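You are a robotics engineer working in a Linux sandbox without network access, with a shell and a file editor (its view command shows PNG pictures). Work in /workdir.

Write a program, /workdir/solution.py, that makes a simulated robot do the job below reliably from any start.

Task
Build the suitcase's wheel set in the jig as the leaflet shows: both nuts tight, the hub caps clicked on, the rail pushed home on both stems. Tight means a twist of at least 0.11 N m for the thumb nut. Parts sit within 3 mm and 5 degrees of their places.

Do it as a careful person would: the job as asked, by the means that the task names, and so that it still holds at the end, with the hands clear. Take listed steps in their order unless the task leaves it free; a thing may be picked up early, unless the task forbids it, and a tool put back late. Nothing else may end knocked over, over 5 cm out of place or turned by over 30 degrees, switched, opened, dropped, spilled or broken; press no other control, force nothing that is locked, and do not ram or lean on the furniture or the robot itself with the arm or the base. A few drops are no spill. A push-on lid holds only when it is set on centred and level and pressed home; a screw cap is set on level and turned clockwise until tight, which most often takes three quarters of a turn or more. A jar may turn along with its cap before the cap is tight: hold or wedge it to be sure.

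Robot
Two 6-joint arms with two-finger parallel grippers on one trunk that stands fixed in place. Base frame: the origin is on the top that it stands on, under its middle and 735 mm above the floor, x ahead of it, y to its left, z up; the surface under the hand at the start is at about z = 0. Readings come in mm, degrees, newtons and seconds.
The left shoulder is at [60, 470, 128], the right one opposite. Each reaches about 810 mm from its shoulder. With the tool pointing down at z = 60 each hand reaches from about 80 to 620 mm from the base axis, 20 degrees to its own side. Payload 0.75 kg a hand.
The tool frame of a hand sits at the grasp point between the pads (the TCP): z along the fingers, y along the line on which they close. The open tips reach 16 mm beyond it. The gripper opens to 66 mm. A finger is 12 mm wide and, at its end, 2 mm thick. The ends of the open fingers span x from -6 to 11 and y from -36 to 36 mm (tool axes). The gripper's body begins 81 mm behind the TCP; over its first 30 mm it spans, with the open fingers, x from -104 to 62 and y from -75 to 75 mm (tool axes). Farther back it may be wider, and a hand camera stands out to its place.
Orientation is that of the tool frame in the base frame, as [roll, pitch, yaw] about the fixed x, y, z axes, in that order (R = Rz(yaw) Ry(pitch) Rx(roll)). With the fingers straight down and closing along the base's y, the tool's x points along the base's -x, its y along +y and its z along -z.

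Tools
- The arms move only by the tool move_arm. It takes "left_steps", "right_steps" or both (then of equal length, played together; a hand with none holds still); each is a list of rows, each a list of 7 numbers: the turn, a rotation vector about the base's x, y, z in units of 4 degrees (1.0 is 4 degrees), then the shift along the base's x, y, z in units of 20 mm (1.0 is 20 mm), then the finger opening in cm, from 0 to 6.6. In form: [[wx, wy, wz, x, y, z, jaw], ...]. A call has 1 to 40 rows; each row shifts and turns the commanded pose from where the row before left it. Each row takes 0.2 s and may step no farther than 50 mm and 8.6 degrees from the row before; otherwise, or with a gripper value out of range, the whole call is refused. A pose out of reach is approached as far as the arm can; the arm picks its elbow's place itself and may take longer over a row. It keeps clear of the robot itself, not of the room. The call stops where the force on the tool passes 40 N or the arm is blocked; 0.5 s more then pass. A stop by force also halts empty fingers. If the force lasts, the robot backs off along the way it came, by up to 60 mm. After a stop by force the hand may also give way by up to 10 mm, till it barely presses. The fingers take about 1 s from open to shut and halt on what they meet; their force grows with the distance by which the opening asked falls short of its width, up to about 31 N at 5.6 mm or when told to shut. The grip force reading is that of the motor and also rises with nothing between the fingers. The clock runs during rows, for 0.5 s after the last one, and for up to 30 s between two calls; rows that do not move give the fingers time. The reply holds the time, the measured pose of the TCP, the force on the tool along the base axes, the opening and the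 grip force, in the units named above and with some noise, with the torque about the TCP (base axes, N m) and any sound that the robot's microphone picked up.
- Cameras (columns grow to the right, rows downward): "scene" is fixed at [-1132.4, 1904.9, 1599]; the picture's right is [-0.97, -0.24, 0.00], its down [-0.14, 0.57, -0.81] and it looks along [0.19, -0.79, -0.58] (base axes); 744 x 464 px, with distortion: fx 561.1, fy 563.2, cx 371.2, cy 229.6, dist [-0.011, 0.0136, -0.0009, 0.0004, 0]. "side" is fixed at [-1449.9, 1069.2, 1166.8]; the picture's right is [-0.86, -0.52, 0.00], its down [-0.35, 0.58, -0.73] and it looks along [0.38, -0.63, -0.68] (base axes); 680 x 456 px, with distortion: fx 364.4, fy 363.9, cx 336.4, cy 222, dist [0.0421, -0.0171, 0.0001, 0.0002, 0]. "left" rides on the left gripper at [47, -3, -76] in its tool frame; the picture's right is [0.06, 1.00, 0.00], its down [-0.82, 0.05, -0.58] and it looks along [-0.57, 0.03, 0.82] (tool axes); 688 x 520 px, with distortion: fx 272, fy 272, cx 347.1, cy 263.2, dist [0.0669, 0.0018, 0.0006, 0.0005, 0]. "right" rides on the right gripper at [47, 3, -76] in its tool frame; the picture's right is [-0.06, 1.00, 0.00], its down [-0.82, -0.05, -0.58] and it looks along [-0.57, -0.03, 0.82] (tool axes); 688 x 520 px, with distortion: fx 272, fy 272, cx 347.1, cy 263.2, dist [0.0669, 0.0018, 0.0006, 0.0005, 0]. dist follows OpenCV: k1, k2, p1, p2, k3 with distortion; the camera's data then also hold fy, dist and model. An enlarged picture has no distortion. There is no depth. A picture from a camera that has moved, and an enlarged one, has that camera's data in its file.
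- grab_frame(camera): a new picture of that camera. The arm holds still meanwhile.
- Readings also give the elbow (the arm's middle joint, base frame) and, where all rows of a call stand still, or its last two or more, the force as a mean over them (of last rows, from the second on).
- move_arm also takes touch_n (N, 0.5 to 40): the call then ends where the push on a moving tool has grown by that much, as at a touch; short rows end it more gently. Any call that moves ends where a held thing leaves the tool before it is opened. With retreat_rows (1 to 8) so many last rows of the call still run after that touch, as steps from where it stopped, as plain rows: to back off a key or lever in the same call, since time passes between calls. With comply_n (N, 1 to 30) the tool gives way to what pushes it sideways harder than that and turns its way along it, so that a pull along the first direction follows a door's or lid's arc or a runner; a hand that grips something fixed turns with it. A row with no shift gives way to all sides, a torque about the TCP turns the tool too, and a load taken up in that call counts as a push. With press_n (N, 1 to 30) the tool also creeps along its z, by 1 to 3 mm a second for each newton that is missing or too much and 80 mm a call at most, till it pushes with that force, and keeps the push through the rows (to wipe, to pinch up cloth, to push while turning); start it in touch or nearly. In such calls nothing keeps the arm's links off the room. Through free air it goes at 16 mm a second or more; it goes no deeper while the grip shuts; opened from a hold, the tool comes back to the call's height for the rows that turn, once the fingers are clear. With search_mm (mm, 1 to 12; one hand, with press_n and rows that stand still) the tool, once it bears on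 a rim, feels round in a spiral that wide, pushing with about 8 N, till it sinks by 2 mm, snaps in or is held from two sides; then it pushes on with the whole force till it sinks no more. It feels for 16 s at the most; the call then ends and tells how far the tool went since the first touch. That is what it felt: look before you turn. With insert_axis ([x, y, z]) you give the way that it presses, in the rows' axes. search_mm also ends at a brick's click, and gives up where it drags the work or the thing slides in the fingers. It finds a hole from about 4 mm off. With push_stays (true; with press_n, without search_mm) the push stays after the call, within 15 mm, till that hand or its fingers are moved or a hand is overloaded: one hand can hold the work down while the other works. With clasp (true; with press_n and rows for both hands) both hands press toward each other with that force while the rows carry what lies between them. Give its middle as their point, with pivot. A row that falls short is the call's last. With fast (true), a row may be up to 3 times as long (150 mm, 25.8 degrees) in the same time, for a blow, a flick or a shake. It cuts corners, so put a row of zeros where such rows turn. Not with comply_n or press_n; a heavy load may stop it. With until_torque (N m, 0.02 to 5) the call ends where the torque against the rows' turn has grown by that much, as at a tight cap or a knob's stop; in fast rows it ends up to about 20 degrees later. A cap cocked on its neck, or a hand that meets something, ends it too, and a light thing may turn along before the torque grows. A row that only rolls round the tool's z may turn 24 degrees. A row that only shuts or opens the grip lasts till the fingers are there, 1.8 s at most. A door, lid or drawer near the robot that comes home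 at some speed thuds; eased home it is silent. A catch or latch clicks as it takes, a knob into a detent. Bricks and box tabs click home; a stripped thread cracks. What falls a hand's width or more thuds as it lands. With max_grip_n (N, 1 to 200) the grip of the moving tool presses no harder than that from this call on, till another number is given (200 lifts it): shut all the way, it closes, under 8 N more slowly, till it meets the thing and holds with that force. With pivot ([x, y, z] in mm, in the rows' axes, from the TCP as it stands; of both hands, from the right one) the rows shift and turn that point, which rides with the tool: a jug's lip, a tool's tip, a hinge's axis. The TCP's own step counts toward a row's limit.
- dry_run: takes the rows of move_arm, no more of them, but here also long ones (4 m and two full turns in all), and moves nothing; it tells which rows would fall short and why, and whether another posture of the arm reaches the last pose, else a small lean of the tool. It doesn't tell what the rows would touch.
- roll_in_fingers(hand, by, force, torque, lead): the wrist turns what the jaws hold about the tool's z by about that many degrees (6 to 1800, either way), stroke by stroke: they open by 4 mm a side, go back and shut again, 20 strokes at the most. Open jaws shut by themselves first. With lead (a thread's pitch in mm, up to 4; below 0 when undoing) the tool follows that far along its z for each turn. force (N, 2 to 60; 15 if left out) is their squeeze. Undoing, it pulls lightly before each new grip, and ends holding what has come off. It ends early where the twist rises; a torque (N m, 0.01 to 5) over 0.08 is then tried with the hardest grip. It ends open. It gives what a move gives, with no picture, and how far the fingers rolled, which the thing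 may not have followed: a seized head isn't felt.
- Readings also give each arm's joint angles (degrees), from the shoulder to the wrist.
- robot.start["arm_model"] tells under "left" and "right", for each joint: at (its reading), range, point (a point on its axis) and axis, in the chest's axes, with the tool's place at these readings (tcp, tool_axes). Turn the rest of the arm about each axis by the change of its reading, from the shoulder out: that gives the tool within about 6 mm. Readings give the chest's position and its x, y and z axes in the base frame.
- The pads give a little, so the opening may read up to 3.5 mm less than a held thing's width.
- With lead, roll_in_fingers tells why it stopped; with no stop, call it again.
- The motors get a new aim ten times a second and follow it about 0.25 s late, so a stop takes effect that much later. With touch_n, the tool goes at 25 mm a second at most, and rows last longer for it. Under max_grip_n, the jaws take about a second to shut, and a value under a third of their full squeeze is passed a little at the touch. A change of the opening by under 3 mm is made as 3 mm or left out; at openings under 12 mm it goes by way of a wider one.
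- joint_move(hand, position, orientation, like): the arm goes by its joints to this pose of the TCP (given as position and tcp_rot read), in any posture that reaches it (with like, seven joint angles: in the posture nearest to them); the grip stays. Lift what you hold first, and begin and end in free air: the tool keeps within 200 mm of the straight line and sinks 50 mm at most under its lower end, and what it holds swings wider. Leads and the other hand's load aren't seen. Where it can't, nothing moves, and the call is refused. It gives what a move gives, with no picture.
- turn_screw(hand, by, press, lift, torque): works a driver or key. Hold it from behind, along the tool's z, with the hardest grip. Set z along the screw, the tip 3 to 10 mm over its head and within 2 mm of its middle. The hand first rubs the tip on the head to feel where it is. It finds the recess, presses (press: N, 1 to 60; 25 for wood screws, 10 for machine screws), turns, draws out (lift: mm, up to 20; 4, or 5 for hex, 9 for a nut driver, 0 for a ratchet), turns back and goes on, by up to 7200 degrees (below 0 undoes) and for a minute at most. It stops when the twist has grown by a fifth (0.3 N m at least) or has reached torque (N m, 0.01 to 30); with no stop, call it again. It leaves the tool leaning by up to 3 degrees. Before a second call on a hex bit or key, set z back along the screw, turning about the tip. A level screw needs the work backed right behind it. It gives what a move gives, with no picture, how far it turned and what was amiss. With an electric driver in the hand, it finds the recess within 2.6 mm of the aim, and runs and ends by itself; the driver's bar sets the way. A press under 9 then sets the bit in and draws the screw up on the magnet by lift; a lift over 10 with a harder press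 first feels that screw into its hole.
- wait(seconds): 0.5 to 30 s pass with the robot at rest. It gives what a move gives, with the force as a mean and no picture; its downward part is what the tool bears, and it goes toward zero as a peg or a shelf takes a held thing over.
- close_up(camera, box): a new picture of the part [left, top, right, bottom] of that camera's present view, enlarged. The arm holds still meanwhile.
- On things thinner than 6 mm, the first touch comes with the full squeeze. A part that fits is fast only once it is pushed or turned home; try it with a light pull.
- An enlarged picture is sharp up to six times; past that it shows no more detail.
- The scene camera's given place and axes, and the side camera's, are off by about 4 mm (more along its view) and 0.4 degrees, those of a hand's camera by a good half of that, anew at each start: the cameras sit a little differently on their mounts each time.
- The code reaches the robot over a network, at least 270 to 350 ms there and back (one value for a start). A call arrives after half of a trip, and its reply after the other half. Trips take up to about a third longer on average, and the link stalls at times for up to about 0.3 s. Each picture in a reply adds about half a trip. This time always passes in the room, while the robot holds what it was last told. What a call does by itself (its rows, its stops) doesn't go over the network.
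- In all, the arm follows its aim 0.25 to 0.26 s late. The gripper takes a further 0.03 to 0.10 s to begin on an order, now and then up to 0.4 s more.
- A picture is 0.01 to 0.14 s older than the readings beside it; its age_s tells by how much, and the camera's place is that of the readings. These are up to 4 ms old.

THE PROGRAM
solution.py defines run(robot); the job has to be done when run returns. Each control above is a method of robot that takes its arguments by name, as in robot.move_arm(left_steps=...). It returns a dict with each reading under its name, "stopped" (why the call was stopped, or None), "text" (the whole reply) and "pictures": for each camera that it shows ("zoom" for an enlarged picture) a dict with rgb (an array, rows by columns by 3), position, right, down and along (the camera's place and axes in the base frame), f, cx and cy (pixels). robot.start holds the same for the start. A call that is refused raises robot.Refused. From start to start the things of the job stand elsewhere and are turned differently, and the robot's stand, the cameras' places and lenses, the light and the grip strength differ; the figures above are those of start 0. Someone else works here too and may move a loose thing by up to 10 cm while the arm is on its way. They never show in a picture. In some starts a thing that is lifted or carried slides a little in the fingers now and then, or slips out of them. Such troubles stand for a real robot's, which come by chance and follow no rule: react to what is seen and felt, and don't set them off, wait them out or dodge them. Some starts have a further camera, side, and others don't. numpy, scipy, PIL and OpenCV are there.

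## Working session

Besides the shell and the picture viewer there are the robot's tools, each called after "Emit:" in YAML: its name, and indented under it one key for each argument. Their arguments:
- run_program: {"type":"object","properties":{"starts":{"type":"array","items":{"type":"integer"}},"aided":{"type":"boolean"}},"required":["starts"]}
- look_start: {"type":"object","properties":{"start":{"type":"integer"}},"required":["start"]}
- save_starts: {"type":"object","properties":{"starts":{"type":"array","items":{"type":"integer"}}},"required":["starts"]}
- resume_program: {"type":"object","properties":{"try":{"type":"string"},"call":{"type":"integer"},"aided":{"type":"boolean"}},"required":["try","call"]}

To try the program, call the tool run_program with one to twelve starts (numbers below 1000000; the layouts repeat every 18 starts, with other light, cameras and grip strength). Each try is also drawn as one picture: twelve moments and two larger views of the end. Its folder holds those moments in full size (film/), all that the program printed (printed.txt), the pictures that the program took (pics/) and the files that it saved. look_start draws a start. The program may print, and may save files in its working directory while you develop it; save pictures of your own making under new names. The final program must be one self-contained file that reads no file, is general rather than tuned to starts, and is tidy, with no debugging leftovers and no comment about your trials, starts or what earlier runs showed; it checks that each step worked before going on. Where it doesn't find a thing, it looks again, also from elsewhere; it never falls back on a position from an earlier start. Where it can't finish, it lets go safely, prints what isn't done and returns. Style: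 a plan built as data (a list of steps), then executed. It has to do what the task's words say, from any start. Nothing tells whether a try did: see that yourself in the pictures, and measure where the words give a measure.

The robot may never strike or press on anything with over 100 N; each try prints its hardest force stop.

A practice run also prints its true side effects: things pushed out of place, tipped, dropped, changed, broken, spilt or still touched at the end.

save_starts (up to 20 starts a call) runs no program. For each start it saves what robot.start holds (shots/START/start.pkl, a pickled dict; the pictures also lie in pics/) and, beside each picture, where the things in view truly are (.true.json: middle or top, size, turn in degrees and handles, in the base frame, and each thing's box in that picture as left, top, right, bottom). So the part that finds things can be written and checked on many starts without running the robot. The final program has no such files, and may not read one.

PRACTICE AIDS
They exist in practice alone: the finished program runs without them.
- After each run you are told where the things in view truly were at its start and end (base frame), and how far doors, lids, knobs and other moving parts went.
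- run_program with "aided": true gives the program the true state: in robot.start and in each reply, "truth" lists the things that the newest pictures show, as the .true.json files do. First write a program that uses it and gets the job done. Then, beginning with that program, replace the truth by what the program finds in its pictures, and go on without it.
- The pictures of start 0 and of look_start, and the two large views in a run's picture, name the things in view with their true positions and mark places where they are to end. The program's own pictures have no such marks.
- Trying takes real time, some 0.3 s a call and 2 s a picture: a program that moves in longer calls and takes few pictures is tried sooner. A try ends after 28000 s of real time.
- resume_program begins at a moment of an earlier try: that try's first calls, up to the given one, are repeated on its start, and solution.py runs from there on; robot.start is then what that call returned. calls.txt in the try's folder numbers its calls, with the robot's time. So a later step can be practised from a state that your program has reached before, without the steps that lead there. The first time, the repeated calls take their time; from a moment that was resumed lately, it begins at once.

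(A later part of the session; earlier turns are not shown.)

```bash
cd /workdir; cat m/f_build.py m/z_dev.py mk.py
```

```text
# ---------------------------------------------------------------- building

AXLE_FOOT = 12.0  # heights of each part's foot in the finished set
AXLE_TIP = AXLE_FOOT + AXLE.height
LOWER_WHEEL, LEG_SEAT, UPPER_WHEEL, WASHER_SEAT, NUT_SEAT, CAP_SEAT = 20.0, 33.0, 46.0, 59.0, 63.0, 63.0


class Job(Handler):
    """The steps of the build, all done with the right hand."""

    def attempt(self, action, arguments, tries=5):
        for left in reversed(range(tries)):
            try:
                if left < tries - 1:
                    self.recover()
                return action(self, *arguments)
            except Setback as setback:
                self.note("SETBACK", setback)
                if not left:
                    raise

    def height(self):
        return self.arm.carried(self.arm.hold.foot)[2]

    def engage(self, place, rim, yaws, stir=0.0):
        """Set the held thing on a rim, trying each turn of the tool, until it goes a little way in."""
        arm, hold, kind = self.arm, self.arm.hold, self.arm.hold.thing.kind
        for attempt, yaw in enumerate(yaws):
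            target = np.array([*place[:2], rim - 0.5]) + (attempt > 1 and not stir) * unit(180 + 100 * (attempt - 2))
            self.travel(arm, hold.pose_for([*target[:2], rim + 20], yaw))
            self.check_hold(arm)
            if kind is LEG:
                yaw += wrap(self.yaw - hold.yaw - yaw)
            arm.approach(hold.pose_for(target, yaw), hold.foot, 5)
            self.note("engaged", arm.carried(hold.foot) - target)
            arm.press(dip=5)
            self.note("dipped", arm.carried(hold.foot) - target)
            if stir and self.height() > rim - 2.5:
                arm.stir(stir)
                self.note("stirred", arm.carried(hold.foot) - target)
            if kind is AXLE:
                for angle in (11, -22, 11):
                    if self.height() > rim - 4.5:
                        arm.press(dip=8)
                        arm.twist(angle)
                        self.note("twisted", arm.carried(hold.foot) - target)
            if self.height() < rim - (4.5 if kind is AXLE else 2.5):
                return
            arm.relax()
            arm.move(hold.pose_for([*target[:2], rim + 20], yaw), step=8)
        raise Setback(f"the {kind.name} does not go in")

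    def sink(self, foot, force=0.0, step=5.0):
        """Go straight on down to this height of the foot and bear on it; how much too high the foot stays."""
        arm = self.arm
        arm.move(at_height(arm.goal, foot - (axes_of(arm.goal) @ arm.hold.foot)[2]), step=step, onward=True)
        if force:
            arm.press(force)
        self.feel("sunk", foot)
        return self.height() - foot

    def feel(self, what, foot):
        arm = self.arm
        self.note(what, foot, "excess", self.height() - foot, "off", (arm.pose - arm.goal)[[0, 1, 3, 4, 5]], "e", arm.sent - arm.joints,
                  np.array(arm.reply.get("right_mean force", arm.reply["right_contact_force"])).round(), arm.gap)

    def inspect(self, kind, place, foot, yaw=0.0):
        """Where a part's foot is, from two views; None if it does not show."""
        arm, expected = self.arm, np.array([*place[:2], foot])
        arm.opening = FULL_OPENING
        above = make_pose((*place[:2], max(foot + kind.face + 30, AXLE_TIP + FINGERTIP + 10)), arm.pose[3])
        arm.move(at_height(arm.pose, above[2]), step=15)
        system, sums = np.zeros((3, 3)), np.zeros(3)
        for shift in (-10, 38):
            arm.move(above + [*shift * unit(above[3]), 0, 0, 0], step=25, rest=2)
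            fit = self.measure(arm, kind, expected, yaw, 4.0)
            if fit is None:
                return None
            eye = self.view.place - [0, 0, kind.face]
            ray = (fit.centre - eye) / np.linalg.norm(fit.centre - eye)
            across = np.eye(3) - np.outer(ray, ray)
            system, sums = system + across, sums + across @ eye
        fit.centre = np.linalg.solve(system, sums)
        self.note("inspect", kind.name, fit.centre - expected)
        return fit

    def seat_axle(self, station):
        self.fetch(self.next_loose(AXLE))
        self.engage(self.stations[station], BOARD_TOP, self.yaw + np.array([0, 30, 15, 45, 0, 30, 15, 45]), stir=3)
        self.sink(AXLE_FOOT, 4)
        self.let_go(self.arm)
        fit = self.inspect(AXLE, self.stations[station], AXLE_FOOT)
        self.stations[station, :2] = fit.centre[:2]

    def slide_on(self, kind, station, seat):
        arm, hold = self.arm, self.fetch(self.next_loose(kind))
        yaw = self.yaw
        if kind is LEG:
            yaw = 40 + wrap(self.yaw - hold.yaw - 40)
        self.engage(self.stations[station], AXLE_TIP, [yaw] * 6)
        for foot in np.append(np.arange(AXLE_TIP - 12, seat + 6, -14), seat + 1):
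            if self.sink(foot) > 4:
                arm.stir(2, 2)
                self.feel("stirred", foot)
        self.let_go(arm)
        if kind is WASHER:
            return
        fit = self.inspect(BEARING if kind is WHEEL else kind, self.stations[station], seat, self.yaw)
        if apart(fit.centre, self.stations[station]) < 2:
            self.stations[station, :2] += 0.5 * (fit.centre - self.stations[station])[:2]

    def start_bearing(self, wheel):
        """Take a bearing and push it a little way into a wheel that lies on the table."""
        arm = self.arm
        if self.choose_grasp(wheel, True)[0] is None:
            self.bring_in(wheel)
        hold = self.fetch(self.next_loose(BEARING))
        for _ in range(3):
            grasp = self.choose_grasp(wheel, True)[1]
            if grasp is None:
                break
            self.travel(arm, self.high(arm, hold.pose_for(wheel.foot + 35 * unit(grasp[0]) + [0, 0, 60], grasp[0]), 0))
            if self.still_there(arm, wheel):
                self.engage(wheel.foot, wheel.foot[2] + WHEEL.height, [grasp[0]] * 4, stir=1.5)
                self.sink(wheel.foot[2] + 6, 10)
                wheel.foot[:2], wheel.fitted = self.let_go(arm).foot[:2], True
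                return
        raise Setback("the wheel has been moved")

    def press_bearing(self):
        """Press a bearing home in a wheel with the fingertips."""
        arm, wheel = self.arm, self.next_loose(WHEEL)
        if not wheel.fitted:
            self.start_bearing(wheel)
        for _ in range(4):
            pose = make_pose(wheel.foot + [0, 0, 50], arm.pose[3])
            arm.opening = FULL_OPENING
            self.travel(arm, pose)
            hub = self.measure(arm, WHEEL, wheel.foot, span=4.0)
            if hub is None:
                raise Setback("the wheel has been moved")
            wheel.foot, proud = hub.centre, self.pride(hub.centre)
            if proud < 1.2:
                return
            arm.opening, pose = 12.0, make_pose(wheel.foot + [0, 0, BEARING.height + proud + FINGERTIP], pose[3])
            arm.glide(pose + [0, 0, 12, 0, 0, 0], step=15)
            arm.approach(pose, TIP, 5)
            self.note("on bearing", arm.pose - pose, arm.gap)
            arm.bear_down(22)
            self.note("pressed", arm.pose - pose, arm.reply["right_contact_force"])
            arm.relax()
            arm.move(arm.pose + [0, 0, 12, 0, 0, 0], step=8)
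        raise Setback("the bearing does not go home")

    def pride(self, foot):
        """How far the bearing stands too high in the wheel that was just measured."""
        best = None
        for rise in (0.0, 4.0, 8.0):
            top = foot + [0, 0, BEARING.face + rise]
            fit = self.view.fit(BEARING.outline, BEARING.colour, top, 0.0, 2.0)
            if fit and (best is None or fit.share * fit.contrast > best.share * best.contrast):
                best = fit
        if best is None or best.share < 0.5:
            raise Setback("the bearing is not in the wheel")
        ray = best.centre - self.view.place
        top = self.view.place + ray * ((foot - self.view.place)[:2] @ ray[:2]) / (ray[:2] @ ray[:2])
        self.note("pride", top - foot - [0, 0, BEARING.face], best.growth, best.share, best.contrast)
        return top[2] - foot[2] - BEARING.face

    def screw_nut(self, station):
        """Start a nut on its thread and turn it, stroke by stroke, until it holds the twist."""
        arm, place = self.arm, self.stations[station]
        self.fetch(self.next_loose(NUT))
        start = make_pose((*place[:2], NUT_SEAT + 3.5 + FINGERTIP), arm.bearing_to(place) + 155)
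        self.engage(place, AXLE_TIP + 0.5, [start[3]] * 6)
        self.sink(AXLE_TIP - 5)
        arm.hold = None
        for stroke in range(14):
            arm.grip(0, max_grip_n=16)
            arm.twist(310, 8.4, until_torque=0.2)
            self.note("stroke", stroke, (arm.pose - start), arm.gap, (arm.sent - arm.joints)[5], np.array(arm.reply["right_wrist_torque"]), arm.reply["stopped"])
            arm.relax()
            arm.grip(0, max_grip_n=200)
            arm.twist(3.6, 0.6)
            arm.send([arm.command] * 3)
            wound = (arm.sent - arm.joints)[5]
            self.note("wound", wound, np.array(arm.reply["right_wrist_torque"]))
            if wound > 2.4 and station == 1:
                for k in range(8):
                    arm.twist(2, 0.6)
                    arm.send([arm.command] * 3)
                    self.note("over", (arm.sent - arm.joints)[5], arm.joints[5], np.array(arm.reply["right_wrist_torque"]))
            arm.relax()
            arm.grip(NUT.width + 14)
            if wound > 2.4:
                break
            arm.twist(arm.pose[3] - start[3], 8.4)
            if np.linalg.norm(arm.carried(TIP) - start[:3] + TIP) > 1.8:
                arm.approach(start, TIP, 2, 0.8)
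        self.inspect(NUT, place, NUT_SEAT)

    def click_cap(self, station):
        arm = self.arm
        self.fetch(self.next_loose(CAP))
        self.engage(self.stations[station], NUT_SEAT + NUT.height, [self.yaw] * 3)
        self.sink(CAP_SEAT + 2)
        for force in (6, 12, 18, 24):
            arm.press(force)
            self.feel(f"pressed {force}", CAP_SEAT)
        self.let_go(arm)
        self.inspect(CAP, self.stations[station], CAP_SEAT)

    def rail_place(self, short):
        """The rail's foot when it stands this far short of home."""
        return self.stations.mean(0) + about(2, self.yaw) @ [-63 - short, -12, BOARD_TOP]

    def stand_rail(self):
        """Stand the rail on the board behind the stems."""
        arm = self.arm
        hold = self.fetch(self.next_loose(RAIL))
        bearing = arm.bearing_to(self.middle)
        yaw = bearing + wrap(self.yaw + 90 - bearing, 180)
        pose = hold.pose_for(self.rail_place(33), yaw)
        self.travel(arm, hover_over(pose))
        arm.glide(pose + [0, 0, 15, 0, 0, 0], step=20)
        arm.approach(pose - [0, 0, 0.5, 0, 0, 0], hold.foot, 5)
        rail = self.let_go(arm)
        rail.foot[2] = BOARD_TOP
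        self.bench.things.append(rail)
        self.over_rail(arm, rail)
        self.trace_rail(arm.look(), rail)
        self.note("rail off", rail.foot - self.rail_place(33))

    def push_rail(self):
        arm, rail = self.arm, self.next_loose(RAIL)
        bearing = arm.bearing_to(self.middle)
        yaw = bearing + wrap(rail.yaw - bearing, 180)
        self.travel(arm, hover_over(grasp_pose(rail, yaw)))
        self.close_on(arm, rail, grasp_pose(rail, yaw))
        hold, yaw = arm.hold, bearing + wrap(self.yaw + 90 - bearing, 180)
        for short in (29, 24, 20, 15, 10, 5, 0, -5, -10, -15, -20):
            arm.move(hold.pose_for(self.rail_place(short), yaw), step=2, onward=short < 29, rest=3)
            self.note("push", short, arm.carried(hold.foot) - self.rail_place(0), arm.pose[3:], "e", arm.sent - arm.joints, "q", arm.joints,
                      np.array(arm.reply["right_contact_force"]), np.array(arm.reply["right_wrist_torque"]))
        self.let_go(arm)
        rail.foot[2] = BOARD_TOP
        self.over_rail(arm, rail)
        self.trace_rail(arm.look(), rail)
        self.note("rail off", rail.foot - self.rail_place(0))


BOTH = (0, 1)
PLAN = [("survey the bench", Job.survey, ())]
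PLAN += [(f"axle {n + 1} in its pocket", Job.seat_axle, (n,)) for n in BOTH]
for n in BOTH:
    PLAN += [(f"lower bearing {n + 1}", Job.press_bearing, ()), (f"lower wheel {n + 1}", Job.slide_on, (WHEEL, n, LOWER_WHEEL))]
PLAN += [(f"leg {n + 1}", Job.slide_on, (LEG, n, LEG_SEAT)) for n in BOTH]
for n in BOTH:
    PLAN += [(f"upper bearing {n + 1}", Job.press_bearing, ()), (f"upper wheel {n + 1}", Job.slide_on, (WHEEL, n, UPPER_WHEEL))]
PLAN += [(f"washer {n + 1}", Job.slide_on, (WASHER, n, WASHER_SEAT)) for n in BOTH]
PLAN += [(f"thumb nut {n + 1}", Job.screw_nut, (n,)) for n in BOTH]
PLAN += [(f"hub cap {n + 1}", Job.click_cap, (n,)) for n in BOTH]
PLAN += [("stand the rail", Job.stand_rail, ()), ("push the rail home", Job.push_rail, ())]


def run(robot):
    job = Job(robot)
    for name, action, arguments in PLAN:
        action(job, *arguments)


# ---- development wrapper (not part of the final program)
import pickle, os, re, traceback, json, time
cv2.setNumThreads(1)
np.set_printoptions(precision=2, suppress=True, linewidth=200)
CFG = @CFG@
class Proxy:
    def __init__(s, robot): s._r, s.n, s.start, s.Refused, s.t = robot, 0, robot.start, robot.Refused, 0; s.log = open('log.txt', 'w', buffering=1); s.job = None; s.quiet = ()
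    def __getattr__(s, name):
        if name.startswith('_'): raise AttributeError(name)
        def call(**k):
            s.n += 1
            try: r = getattr(s._r, name)(**k)
            except s.Refused as e: print(f'  !{s.n} {name} refused {e}', file=s.log); raise
            s.t = r.get('t', s.t)
            for l in r.get('text', '').split('\n'):
                if name not in ('grab_frame', 'close_up') and l and not re.match(r'(t:|left_|right_|chest|(left|right) joints allow|stops so far|truth)', l): print(f'  #{s.n} {name}: {l[:330]}', file=s.log)
            if r.get('truth') and name == 'close_up' and s.job:
                p = s.job.arm.pose; T = r['truth']; T = T.get('things', T) if isinstance(T, dict) else T
                print('    truth', *[f"{t['name'].split()[-1]}{[round(x) for x in t['centre']]}z{t['foot_top_z']}t{t['tilt']}".replace(' ', '') for t in T if 'centre' in t and t['name'].split()[-1] in KN and apart(t['centre'], p) < 60 and t['name'].split()[-1] not in s.quiet], file=s.log)
            return r
        return call
def fmt(w):
    if isinstance(w, (tuple, list)): return '(' + ' '.join(fmt(x) for x in w) + ')'
    if isinstance(w, (float, np.floating)): return f'{w:.2f}'
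    return re.sub(r'\s+', ' ', str(w))
Handler.note = lambda s, *w: print(f'{s.robot.n}', *map(fmt, w), file=s.robot.log)
_send = Arm.send
def send(s, commands, **o):
    before = s.joints.copy(); _send(s, commands, **o)
    print(s.side, s.robot.n, *np.round([*before, *s.joints, *s.sent, *s.ways, s.push[1]], 3), file=open('moves.txt', 'a'))
Arm.send = send
KN = {k.name: k for k in PARTS + (STACK,)}
def save(job, i):
    st = dict(arms={s: {k: v for k, v in a.__dict__.items() if k not in ('robot', 'reply')} for s, a in job.arms.items()}, busy=job.busy and job.busy.side, n=job.robot.n, step=i)
    def plain(v):
        if isinstance(v, Thing): return ('THING', id(v), {**v.__dict__, 'kind': v.kind.name})
        if isinstance(v, Bench): return ('BENCH', plain(v.__dict__))
        if isinstance(v, dict): return {k: plain(x) for k, x in v.items()}
        if isinstance(v, list): return [plain(x) for x in v]
        if isinstance(v, np.ndarray) and v.size > 1e5: return v.astype(np.float16)
        return v
    st['job'] = plain({k: v for k, v in job.__dict__.items() if k not in ('robot', 'arms', 'arm', 'busy', 'view')})
    st['pics'] = {s: {**p, 'rgb': p['rgb'] * 0} for s, p in job.robot.start['pictures'].items() if s in job.arms}
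    import gzip; pickle.dump(st, gzip.open(f'state{i}.pkl.gz', 'wb', 1))
def restore(job, f):
    import gzip; st = pickle.load(gzip.open(f)); memo = {}
    def live(v):
        if isinstance(v, tuple) and v and isinstance(v[0], str) and v[0] == 'THING': return memo.setdefault(v[1], Thing(**{**v[2], 'kind': KN[v[2]['kind']]}))
        if isinstance(v, tuple) and v and isinstance(v[0], str) and v[0] == 'BENCH': b = Bench.__new__(Bench); b.__dict__.update(live(v[1])); return b
        if isinstance(v, dict): return {k: live(x) for k, x in v.items()}
        if isinstance(v, list): return [live(x) for x in v]
        if isinstance(v, np.ndarray) and v.dtype == np.float16: return v.astype(np.float32)
        return v
    job.__dict__.update(live(st['job'])); job.busy = job.arms.get(st['busy']); job.robot.n = st['n']
    for s, a in job.arms.items(): a.__dict__.update(st['arms'][s])
    for a in job.arms.values(): a.sent = st['arms'][a.side].get('sent', a.command)
    job.robot.start = {**job.robot.start, 'pictures': st['pics']}
    if st['step'] == 1: job.stations = job.middle * [1, 1, 0] + POCKET_PLACES @ about(2, job.yaw).T
    if not any(t.kind is STACK for t in job.bench.things): job.bench.things += [Thing(STACK, p.copy()) for p in job.stations]
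    if 'played' not in st['arms']['right']:
        for a in job.arms.values(): a.played = 99; a.lags = Arm(job.robot, a.side).lags
    return st['step']
def run(robot):
    robot = Proxy(robot); job = robot.job = Job(robot); first = 0
    if CFG.get('resume'): first = restore(job, '/workdir/' + CFG['resume'])
    try:
        for i, (name, action, arguments) in list(enumerate(PLAN))[first:CFG.get('last')]:
            if i:
                job.arm.read(robot.wait(seconds=0.5)) if i != first else None
                save(job, i)
            robot.quiet = ('axle',) * (i > 2)
            print(f'== {i} {name} (call {robot.n}, t {robot.t:.0f}, cpu {time.process_time():.0f})', file=robot.log)
            job.attempt(action, arguments) if hasattr(job, 'attempt') else action(job, *arguments)
        print('DONE'); print('DONE', file=robot.log)
    except Exception as e:
        print('FAILED', i, name, repr(e)); print('FAILED', traceback.format_exc()[-700:], file=robot.log)
import sys
s=''.join(open(f'm/{f}.py').read() for f in ('a_kin','b_vis','c_arm','d_world','e_job','f_build'))
if 'final' not in sys.argv:
    cfg={k:(int(v) if v.isdigit() else v) for k,v in (a.split('=') for a in sys.argv[1:])}
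    s+=open('m/z_dev.py').read().replace('@CFG@',repr(cfg))
    if 'exp' in cfg: s+='\n'+open(cfg['exp']).read()
open('solution.py','w').write(s); compile(s,'solution.py','exec')
```

```bash
cd /workdir; cat m/c_arm.py m/d_world.py
```

```text
# ---------------------------------------------------------------- the arms

CAMERA_PLACES = {"left": np.array([47.0, -2.8, -75.8]), "right": np.array([47.0, 2.8, -75.8])}
CAMERA_AXES = {side: Rotation.from_euler("xyz", [-35.1, 0, turn], degrees=True).as_matrix()
               for side, turn in (("left", 86.56), ("right", 93.44))}
FULL_OPENING = 66.0
SHOULDER_STIFFNESS, ELBOW_STIFFNESS, ELBOW_FRICTION = 3000.0, 5000.0, 3000.0  # N mm a degree, and N mm


class Setback(Exception):
    """Something went wrong that another try may put right."""


class Arm:
    """One soft arm, driven in true poses.

    A joint truly stands at its reading plus a constant offset, and trails its command by a lag
    that depends on the way it last turned. Every command is sent ahead by that lag.
    """

    def __init__(self, robot, side):
        self.robot, self.side = robot, side
        self.errors = np.zeros(13)  # six joint offsets, the camera's shift and tilt on its mount, the arm's tilt
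        self.skew = (np.zeros(3), np.eye(3))  # how the pictures' data differ from the readings
        self.lags = {1: np.array([0.15, -0.25, 0.1, 0.2, 0.3, 0.1]),
                     -1: np.array([-0.15, -2.15, -1.0, -0.2, -0.25, -0.2])}
        self.cast = np.zeros(2)
        self.opening, self.hold = FULL_OPENING, None
        self.read(robot.start)
        self.forget()

    def read(self, reply):
        self.reply = reply
        axes = Rotation.from_euler("xyz", reply[self.side + "_tcp_rot"], degrees=True).as_matrix()
        self.reading = (np.array(reply[self.side + "_position"], float), axes)
        self.joints = inverse(self.side, *self.reading)
        self.gap = reply[self.side + "_finger_gap"]

    def tool_at(self, joints, errors=None):
        """The true place and axes of the tool at these readings."""
        errors = self.errors if errors is None else errors
        point, axes = forward(self.side, joints + errors[:6])
        tilt, shoulder = rotation([*errors[11:], 0]), SHOULDERS[self.side]
        return shoulder + (point - shoulder) @ tilt.T, tilt @ axes

    def pose_at(self, joints):
        return pose_of(*self.tool_at(joints), joints[0] - joints[5])

    @property
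    def pose(self):
        return self.pose_at(self.joints)

    def joints_for(self, pose):
        tilt, shoulder = rotation([*self.errors[11:], 0]), SHOULDERS[self.side]
        return inverse(self.side, shoulder + (pose[:3] - shoulder) @ tilt, tilt.T @ axes_of(pose)) - self.errors[:6]

    def reaches(self, pose, elbow=24):
        q = self.joints_for(pose)
        within = np.all(q > JOINT_LIMITS[0]) and np.all(q < JOINT_LIMITS[1])
        return bool(within and q[2] > elbow and abs(q[0] - pose[3]) < JOINT_LIMITS[1, 5])

    def bearing_to(self, point):
        return heading(np.asarray(point)[:2] - SHOULDERS[self.side][:2])

    def lag(self, joints, ways):
        """The lag of joints that turn these ways; the shoulder sags the more the farther it reaches."""
        reach = apart(forward(self.side, joints)[0], SHOULDERS[self.side])
        return np.where(ways > 0, self.lags[1], self.lags[-1]) - [0, 0.0025 * (reach - 400), 0, 0, 0, 0]

    def rows(self, commands, longest=49.0, widest=8.5):
        """Rows that lead from the present command through these."""
        rows, (point, axes) = [], forward(self.side, self.sent)
        for command in commands:
            new_point, new_axes = forward(self.side, command)
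            shift = new_point - point
            turn = Rotation.from_matrix(new_axes @ axes.T).as_rotvec(degrees=True)
            n = int(max(np.linalg.norm(shift) / longest, np.linalg.norm(turn) / widest)) + 1
            rows += [[*(turn / n / 4).tolist(), *(shift / n / 20).tolist(), self.opening / 10]] * n
            point, axes = new_point, new_axes
        return rows

    def send(self, commands, **options):
        """Play joint commands."""
        rows = self.rows(np.array(commands) + self.push)
        for first in range(0, len(rows), 40):
            self.read(self.robot.move_arm(**{self.side + "_steps": rows[first:first + 40]}, **options))
            if self.reply["stopped"] or "out of reach" in self.reply["text"]:
                self.forget()
                if "until_torque" in options and "torque" in str(self.reply["stopped"]):
                    return
                raise Setback(f"the {self.side} arm stopped short: {self.reply['stopped'] or 'out of reach'}")
        self.command, self.sent = commands[-1].copy(), commands[-1] + self.push
        self.played += len(rows)

    def forget(self):
        """The command is no longer known: take it to be the reading until the next restart."""
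        self.command, self.sent, self.goal = self.joints.copy(), self.joints.copy(), self.pose
        self.ways, self.push, self.played = np.zeros(6), np.zeros(6), np.inf

    def restart(self, pose):
        """Go to a nearby pose in free air by an absolute command, which undoes the drift of the rows played."""
        goal = self.joints_for(pose)
        ways = np.where(goal > self.joints, 1, -1)
        command = goal + self.lag(goal, ways)
        point, axes = forward(self.side, command)
        try:
            self.read(self.robot.joint_move(
                hand=self.side, position=point.tolist(), like=list(self.reply[self.side + "_joint angles"]),
                orientation=Rotation.from_matrix(axes).as_euler("xyz", degrees=True).tolist()))
        except self.robot.Refused:
            return
        self.command, self.sent, self.goal = command, command, pose
        self.ways, self.push, self.played = ways, np.zeros(6), 0

    def move(self, *poses, step=40.0, onward=False, rest=0, **options):
        """Follow straight lines, from where the hand is or, to keep up a push, onward from its last goal."""
        path, self.push = [self.goal if onward else self.pose], np.zeros(6)
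        for pose in poses:
            change = pose - path[-1]
            n = int(max(np.linalg.norm(change[:3]) / step, np.linalg.norm(change[3:]) / min(8, step))) + 1
            path += [path[-1] + change * k / n for k in range(1, n + 1)]
        path.insert(-1, 0.25 * path[-2] + 0.75 * path[-1])
        expected, commands = self.joints_for(path[0]), [self.command]
        for pose in path[1:]:
            goal = self.joints_for(pose)
            turning = abs(goal - expected) > 0.1
            ways = np.where(turning, np.sign(goal - expected), self.ways)
            if np.any((ways != self.ways)[1:3]):
                commands.append(np.where(ways != self.ways, expected + 0.8 * self.lag(goal, ways), commands[-1]))
            commands.append(np.where(turning, goal + self.lag(goal, ways), commands[-1]))
            expected, self.ways = np.where(turning, goal, expected), ways
        self.goal = path[-1]
        self.send(commands[1:] + commands[-1:] * rest, **options)

    def glide(self, *poses, step=40.0):
        """Move through free air, and learn from it how far the shoulder and the elbow trail just here."""
        self.move(*poses, step=step, rest=1)
        misses = np.clip(self.command - self.joints - self.lag(self.joints, self.ways), -0.8, 0.8) * abs(self.ways)
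        for way, lag in self.lags.items():
            lag[1:3] += (np.where(self.ways == way, 0.5, 0.25) * misses)[1:3]

    def permits(self, *poses):
        """Whether the robot's own body leaves room for these poses."""
        rows = self.rows([self.joints_for(pose) for pose in poses], 500, 60)
        return "short by" not in self.robot.dry_run(**{self.side + "_steps": rows})["text"]

    def relax(self):
        """Stop pushing: put every command in the middle of its joint's play."""
        self.ways, self.push, self.goal = np.zeros(6), np.zeros(6), self.pose
        self.send([self.joints + (self.lag(self.joints, np.ones(6)) + self.lag(self.joints, -np.ones(6))) / 2])

    def press(self, force=0.0, dip=0.0):
        """Bear down with about this force, or dip by this much if nothing is in the way.

        Only the shoulder and the elbow are wound up, so a blocked hand stays upright and in its place.
        """
        reach = apart(self.pose, SHOULDERS[self.side])
        overhang = reach - UPPER_ARM * np.sin(np.radians(self.joints[1] + ELBOW_OFFSET))
        push = np.array([0, force * reach / SHOULDER_STIFFNESS + np.degrees(dip / reach),
                         max(force * overhang - ELBOW_FRICTION, 0) / ELBOW_STIFFNESS, 0, 0, 0])
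        change, self.push = push - self.push, push
        self.send([self.command - change * share for share in (0.75, 0.5, 0.25, 0, 0, 0)])

    def bear_down(self, force):
        """Press with this force, and keep it up while the work gives."""
        start = self.pose[2]
        for share in (0.5, 1, 1):
            self.press(share * force, dip=start - self.pose[2])

    def stir(self, radius, laps=3):
        """Swing the tool's tip out and back in a spiral, with the wrist."""
        phases = np.linspace(0, 1, 12 * laps + 1)
        swing = np.degrees(radius / HAND) * np.sin(np.pi * phases) ** 0.5
        turns = np.zeros((len(phases), 6))
        turns[:, 3], turns[:, 4] = swing * np.cos(2 * np.pi * laps * phases), swing * np.sin(2 * np.pi * laps * phases)
        self.send(self.command + turns)

    def twist(self, angle, pace=3.0, **options):
        """Roll the tool clockwise, by so much a row."""
        rolls = np.linspace(0, angle, int(abs(angle) / pace) + 2)[1:]
        self.goal, self.ways[5] = self.goal - [0, 0, 0, angle, 0, 0], np.sign(angle)
        self.send([self.command + roll * np.eye(6)[5] for roll in rolls], **options)

    def carried(self, point, joints=None):
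        """Where a point of the tool frame is."""
        tcp, axes = self.tool_at(self.joints if joints is None else joints)
        return tcp + axes @ point

    def approach(self, pose, point, lift, within=0.5):
        """Set a point of the tool down where it is in this pose.

        The hand stops a little short, the wrist, which has the finest steps, takes aim,
        and the shoulder alone lowers it the rest of the way.
        """
        target, raised = pose[:3] + axes_of(pose) @ point, self.joints_for(pose)
        raised[1] -= np.degrees(lift / apart(pose, SHOULDERS[self.side]))
        self.glide(self.pose_at(raised), step=10)
        for attempt in range(8):
            here = self.carried(point)
            rates = np.column_stack([self.carried(point, self.joints + 0.1 * np.eye(6)[j]) - here for j in (1, 3, 4)]) * 10
            turns = np.linalg.solve(rates, target - here)
            astray = abs(turns) * np.linalg.norm(rates, axis=0) > within + 0.03 * attempt
            if attempt == 7 or not astray[1:].any():
                break
            command = self.command.copy()
            for j, turn in zip(np.array([3, 4])[astray[1:]], turns[1:][astray[1:]]):
                way = self.ways[j] = np.sign(turn)
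                command[j] = way * max(way * (self.joints[j] + turn + self.lags[way][j]), way * command[j] + 0.15)
            self.send([command] * 2)
        reached, command = self.joints.copy(), self.command.copy()
        reached[1] += turns[0]
        command[1], self.ways[1] = (reached + self.lag(reached, np.ones(6)))[1], 1
        self.goal = self.pose_at(reached)
        self.send([self.command + (command - self.command) * k / 3 for k in (1, 2, 3)])

    def grip(self, opening, **options):
        self.opening = min(opening, FULL_OPENING)
        self.send([self.command] * 2, **options)
        return self.gap

    def cameras(self, joints, errors):
        """The true place and axes of the hand's camera."""
        point, axes = self.tool_at(joints, errors)
        return point + axes @ (CAMERA_PLACES[self.side] + errors[6:9]), axes @ rotation([*errors[9:11], 0]) @ CAMERA_AXES[self.side]

    def joints_in(self, picture):
        """The joint readings at the moment of a picture, from the camera's data."""
        u, _, v = np.linalg.svd(camera_axes(picture))
        axes = self.skew[1].T @ u @ v @ CAMERA_AXES[self.side].T
        return inverse(self.side, picture["position"] - self.skew[0] - axes @ CAMERA_PLACES[self.side], axes)

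    def view_of(self, picture):
        return View(picture, self.cast, *self.cameras(self.joints_in(picture), self.errors))

    def picture(self):
        return self.robot.grab_frame(camera=self.side)["pictures"][self.side]

    def look(self, picture=None):
        picture = picture or self.picture()
        self.joints = self.joints_in(picture)
        return self.view_of(picture)

    def look_closely(self, point, radius):
        """An enlarged view of a level circle."""
        whole = View(self.robot.start["pictures"][self.side], self.cast, *self.cameras(self.joints, self.errors))
        pixels = whole.project(point + radius * unit(np.arange(0, 360, 30)))
        size = np.array(whole.rgb.shape[1::-1]) - 2
        half = size / 2 * np.clip(np.max(np.ptp(pixels, axis=0) / size), 0.17, 1)
        middle = np.clip((pixels.min(0) + pixels.max(0)) / 2, half, size - half)
        box = np.concatenate([middle - half, middle + half]).round().astype(int).tolist()
        return self.look(self.robot.close_up(camera=self.side, box=box)["pictures"]["zoom"])

    def calibrate(self, shots):
        """Find the errors that make the landmarks in all (reading, picture) pairs fall together."""
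        pictures = [picture for _, picture in shots]
        self.cast = colour_cast(pictures)
        turns = [camera_axes(p) @ (axes @ CAMERA_AXES[self.side]).T for (_, axes), p in shots]
        shifts = [p["position"] - point - axes @ CAMERA_PLACES[self.side] for (point, axes), p in shots]
        self.skew = (np.median(shifts, 0), Rotation.from_matrix(turns).mean().as_matrix())
        joints = np.array([self.joints_in(p) for p in pictures])
        doubt = np.array([1, 1, 1, 3, 3, 3, 3, 3, 3, 0.25, 0.25, 0.6, 0.6])
        for gates in ((45, 30, 20, 12, 6), (6, 3, 2)):
            marks = []
            for shot, picture in enumerate(pictures):
                plan = Plan.below(self.view_of(picture))
                marks += [(shot, k, fit.centre[2], *(fit.centre - plan.view.place) @ plan.view.axes)
                          for k, kind in enumerate(LANDMARKS) for fit in detect(plan, kind)]
            shot, kind, z, *rays = np.array(marks).reshape(-1, 6).T
            shot, rays = shot.astype(int), np.transpose(rays)
            ranges = np.linalg.norm(rays, axis=1)

            def landmarks(errors):
                places, axes = self.cameras(joints, errors)
                ways = np.einsum("nij,nj->ni", axes[shot], rays)
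                return (places[shot] + ways * ((z - places[shot, 2]) / ways[:, 2])[:, None])[:, :2]

            def misfit(errors):
                points = landmarks(errors)
                return np.concatenate([((points[i] - points[j]) * weights).ravel(), 0.1 * errors / doubt])

            for gate in gates:
                points = landmarks(self.errors)
                close = (apart(points[:, None], points[None]) < gate) & (kind[:, None] == kind)
                i, j = np.nonzero(np.triu(close, 1))
                weights = (300 / np.hypot(ranges[i], ranges[j]) / np.sqrt(close.sum(1)[i]))[:, None]
                self.errors = least_squares(misfit, self.errors, loss="soft_l1", f_scale=gate / 20).x
        paired = np.union1d(i, j)
        return kind[paired], landmarks(self.errors)[paired], np.median(abs(misfit(self.errors)))


def camera_axes(picture):
    return np.column_stack([picture[key] for key in ("right", "down", "along")])


# ---------------------------------------------------------------- the bench

BOARD_TOP, BOARD_HALF = 18.0, np.array([80.0, 125.0])
SCREW_PLACES = np.array([[x, y, 0.0] for x in (-71, 71) for y in (-116, 116)])
POCKET_PLACES = np.array([[40.4, -68.7, 0.0], [40.4, 81.3, 0.0]])
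MAP_LOW, MAP_HIGH = np.array([-140.0, -700.0]), np.array([780.0, 420.0])


@dataclass(eq=False)
class Thing:
    kind: Kind
    foot: np.ndarray  # the middle of its underside; of a leg, that of its eye
    yaw: float = 0.0
    fitted: bool = False  # a wheel with a bearing in it

    def discs(self):
        """Middles and radii of circles that cover it from above."""
        if self.kind is RAIL:
            local = [(x, 0, 12) for x in range(-90, 91, 10)]
        elif self.kind is LEG:
            local = [(0, 0, 12), (-18, -6, 13), (-39, -12, 16), (-58, -12, 6), (-71, -12, 6)]
        else:
            local = [(0, 0, max(self.kind.width / 2, 13 if self.kind is AXLE else 0))]
        local = np.array(local, float)
        return self.foot + (local * [1, 1, 0]) @ about(2, self.yaw).T, local[:, 2]


def gather(fits, radius):
    """Fits from many views in groups that lie together, the largest group first."""
    groups = []
    for fit in fits:
        group = next((g for g in groups if apart(g[0].centre, fit.centre) < radius), None)
        groups.append([fit]) if group is None else group.append(fit)
    return sorted(groups, key=lambda group: -sum(fit.share for fit in group))


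def find_jig(screws):
    """The board's middle and turn, from the four screws in its corners."""
    groups = gather(screws, 4)
    points = np.array([np.median([fit.centre for fit in group], 0) for group in groups]).reshape(-1, 3)
    best = (0, None, None)
    for first in points[:12]:
        for second in points[:12]:
            for a, b in ((0, 1), (2, 3), (0, 3), (1, 2)):
                yaw = wrap(heading(second - first) - heading(SCREW_PLACES[b] - SCREW_PLACES[a]))
                corners = first + (SCREW_PLACES - SCREW_PLACES[a]) @ about(2, yaw).T
                corner, group = np.nonzero(apart(corners[:, None], points[None]) < 4)
                votes = sum(len(groups[g]) for g in group)
                if abs(yaw) < 45 and len(set(corner)) >= 3 and votes > best[0]:
                    best = (votes, corner, group)
    if not best[0]:
        return None
    local, seen = SCREW_PLACES[best[1]], points[best[2]]
    a, b = local - local.mean(0), seen - seen.mean(0)
    yaw = np.degrees(np.arctan2(np.cross(a, b)[:, 2].sum(), np.sum(a * b)))
    return seen.mean(0) - about(2, yaw) @ local.mean(0), yaw


class Bench:
    """Where the jig, the loose parts and all other things are."""

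    def __init__(self, plans):
        self.things = []
        for kind, wanted in zip(PARTS, PART_COUNTS):
            groups = gather([fit for plan in plans for fit in detect(plan, kind)], 45 if kind is RAIL else 10)
            groups = [g for g in groups if self.on_table(g[0].centre)][:wanted]
            for group in groups:
                yaws = [group[0].yaw + wrap(fit.yaw - group[0].yaw, 180) for fit in group]
                foot = np.median([fit.centre for fit in group], 0) - [0, 0, kind.face]
                self.things.append(Thing(kind, foot, np.median(yaws)))
        seen, table, wood = np.zeros((3, *(MAP_HIGH - MAP_LOW).astype(int)), np.float32)
        for plan in plans:
            move = np.float32([[1, 0, plan.corner[1] - MAP_LOW[1]], [0, 1, plan.corner[0] - MAP_LOW[0]]])
            for total, layer in ((seen, plan.seen.astype(np.float32)), (table, plan.colours["table"]), (wood, plan.colours["wood"])):
                total += cv2.warpAffine(layer, move, total.shape[::-1], flags=cv2.INTER_NEAREST)
        loose = np.zeros(seen.shape, np.uint8)
        for thing in self.things:
            for middle, radius in zip(*thing.discs()):
                cv2.circle(loose, (middle[:2] - MAP_LOW)[::-1].astype(int).tolist(), int(radius + 5 + 0.4 * thing.kind.height), 1, -1)
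        wooden = ndimage.binary_fill_holes(ndimage.binary_opening(wood > 0.5 * seen, np.ones((17, 17))))
        other = (table + wood <= 0.55 * seen) & (loose == 0) & ~ndimage.binary_dilation(wooden, iterations=5)
        self.wood, self.other = self.distances(wooden), self.distances(ndimage.binary_opening(other, np.ones((3, 3))))

    @staticmethod
    def on_table(point):
        return 0 < point[0] < 680 and -600 < point[1] < 300

    @staticmethod
    def distances(mask):
        """The distance to the mask, below zero within it."""
        outside, inside = (cv2.distanceTransform(m.astype(np.uint8), cv2.DIST_L2, 5) for m in (~mask, mask))
        return outside - inside

    @staticmethod
    def read(layer, points):
        cells = np.clip(points[..., :2] - MAP_LOW, 0, np.array(layer.shape) - 1).astype(int)
        return layer[cells[..., 0], cells[..., 1]]

    def room(self, points, ignore=()):
        """The level distance from each point to the nearest thing that reaches up to it."""
        wood, other, z = self.read(self.wood, points), self.read(self.other, points), points[..., 2]
        room = np.minimum(other + 0.3 * z, np.where(z < BOARD_TOP + 2, wood, np.inf))
        for thing in self.things:
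            if thing not in ignore:
                middles, radii = thing.discs()
                gap = (apart(points[..., None, :], middles) - radii).min(-1)
                room = np.minimum(room, np.where(z < thing.foot[2] + thing.kind.height + 4, gap, np.inf))
        return room


# ---------------------------------------------------------------- choosing grasps

FINGERTIP = 16.0  # how far the tips reach beyond the TCP
TIP = np.array([0, 0, FINGERTIP])
BODY = np.array([[-104, 25, -81], [-104, -25, -81], [-104, 0, -81], [-60, 30, -81], [-60, -30, -81], [62, 35, -81], [62, -35, -81],
                 [62, 0, -81], [20, 75, -81], [20, -75, -81], [-20, 75, -81], [-20, -75, -81]], float)
TRAVEL, HOVER = 145.0, 70.0  # the TCP's height on its way, and its rise over a grasp to look


def hand_points(opening):
    """Points on the outside of the fingers and the gripper's body, in the tool frame."""
    fingers = [[x, side * (opening / 2 + 2 + 0.42 * up), FINGERTIP - up]
               for up in (0, 10, 22, 38, 58) for side in (-1, 1) for x in (-6 - 0.12 * up, 2, 10 + 0.12 * up)]
    return np.vstack([fingers, BODY])


def opening_for(kind):
    return min(kind.width + 16, FULL_OPENING)


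def grasp_pose(thing, yaw, tilt=0.0, toward=0.0):
    """The pose that takes the thing between the fingertips, with the tool leaning toward a heading."""
    pose = make_pose(thing.foot, yaw, tilt * unit(toward - 90)[:2])
    axes = axes_of(pose)
    corners = np.array([[x, y * thing.kind.width / 2, FINGERTIP] for x in (-6, 6) for y in (-1, 1)])
    pose[:2] -= (axes @ [0, 0, FINGERTIP - 5])[:2]
    pose[2] += thing.kind.tips - (corners @ axes.T)[:, 2].min()
    return pose


def hover_over(pose):
    """Where the hand looks from before it goes down to this pose."""
    return pose + [*(-HOVER * axes_of(pose)[:, 2]), 0, 0, 0]


def grasps(bench, arm, thing, upright):
    """(cost, yaw, tilt, toward) of the grasps that the arm reaches, the best first."""
    bearing = arm.bearing_to(thing.foot)
    if thing.kind is LEG:
        yaws = [(thing.yaw + LEG_GRIP + slant + half, 0.05 * abs(slant)) for slant in (0, -10, 7) for half in (0, 180)]
    elif thing.kind is RAIL:
        yaws = [(thing.yaw, 0), (thing.yaw + 180, 0)]
    else:
        yaws = [(bearing + turn, 0) for turn in range(-160, 161, 10)]
    found, points = [], hand_points(opening_for(thing.kind))
    for yaw, cost in yaws:
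        yaw = bearing + wrap(yaw - bearing)
        ahead = bearing + wrap(yaw - bearing, 180)
        headings = (ahead, (ahead + bearing) / 2, bearing) if thing.kind is LEG else (ahead,)
        for tilt, toward in [(0, 0)] + [(t, h) for t in (8, 14, 20, 27, 34) for h in headings if not upright]:
            pose = grasp_pose(thing, yaw, tilt, toward)
            sideways = tilt * abs(np.sin(np.radians(toward - yaw)))
            if sideways < 24 and arm.reaches(pose, 32) and arm.reaches(hover_over(pose), 28):
                tight = np.maximum(7 - bench.room(pose[:3] + points @ axes_of(pose).T, [thing]), 0)
                crowding = 0.3 * np.sum(tight[:-len(BODY)] ** 2) ** 0.5 + 0.15 * np.sum(tight[-len(BODY):] ** 2) ** 0.5
                found.append((cost + crowding + ((yaw - bearing) / 130) ** 2 + 0.04 * tilt + 0.2 * sideways, yaw, tilt, toward))
    return sorted(found)


LEG_GRIP = 15.0  # the fingers stand this much askew on a leg's eye, clear of its neck
PART_COUNTS = (2, 4, 4, 2, 2, 2, 2, 1)
```

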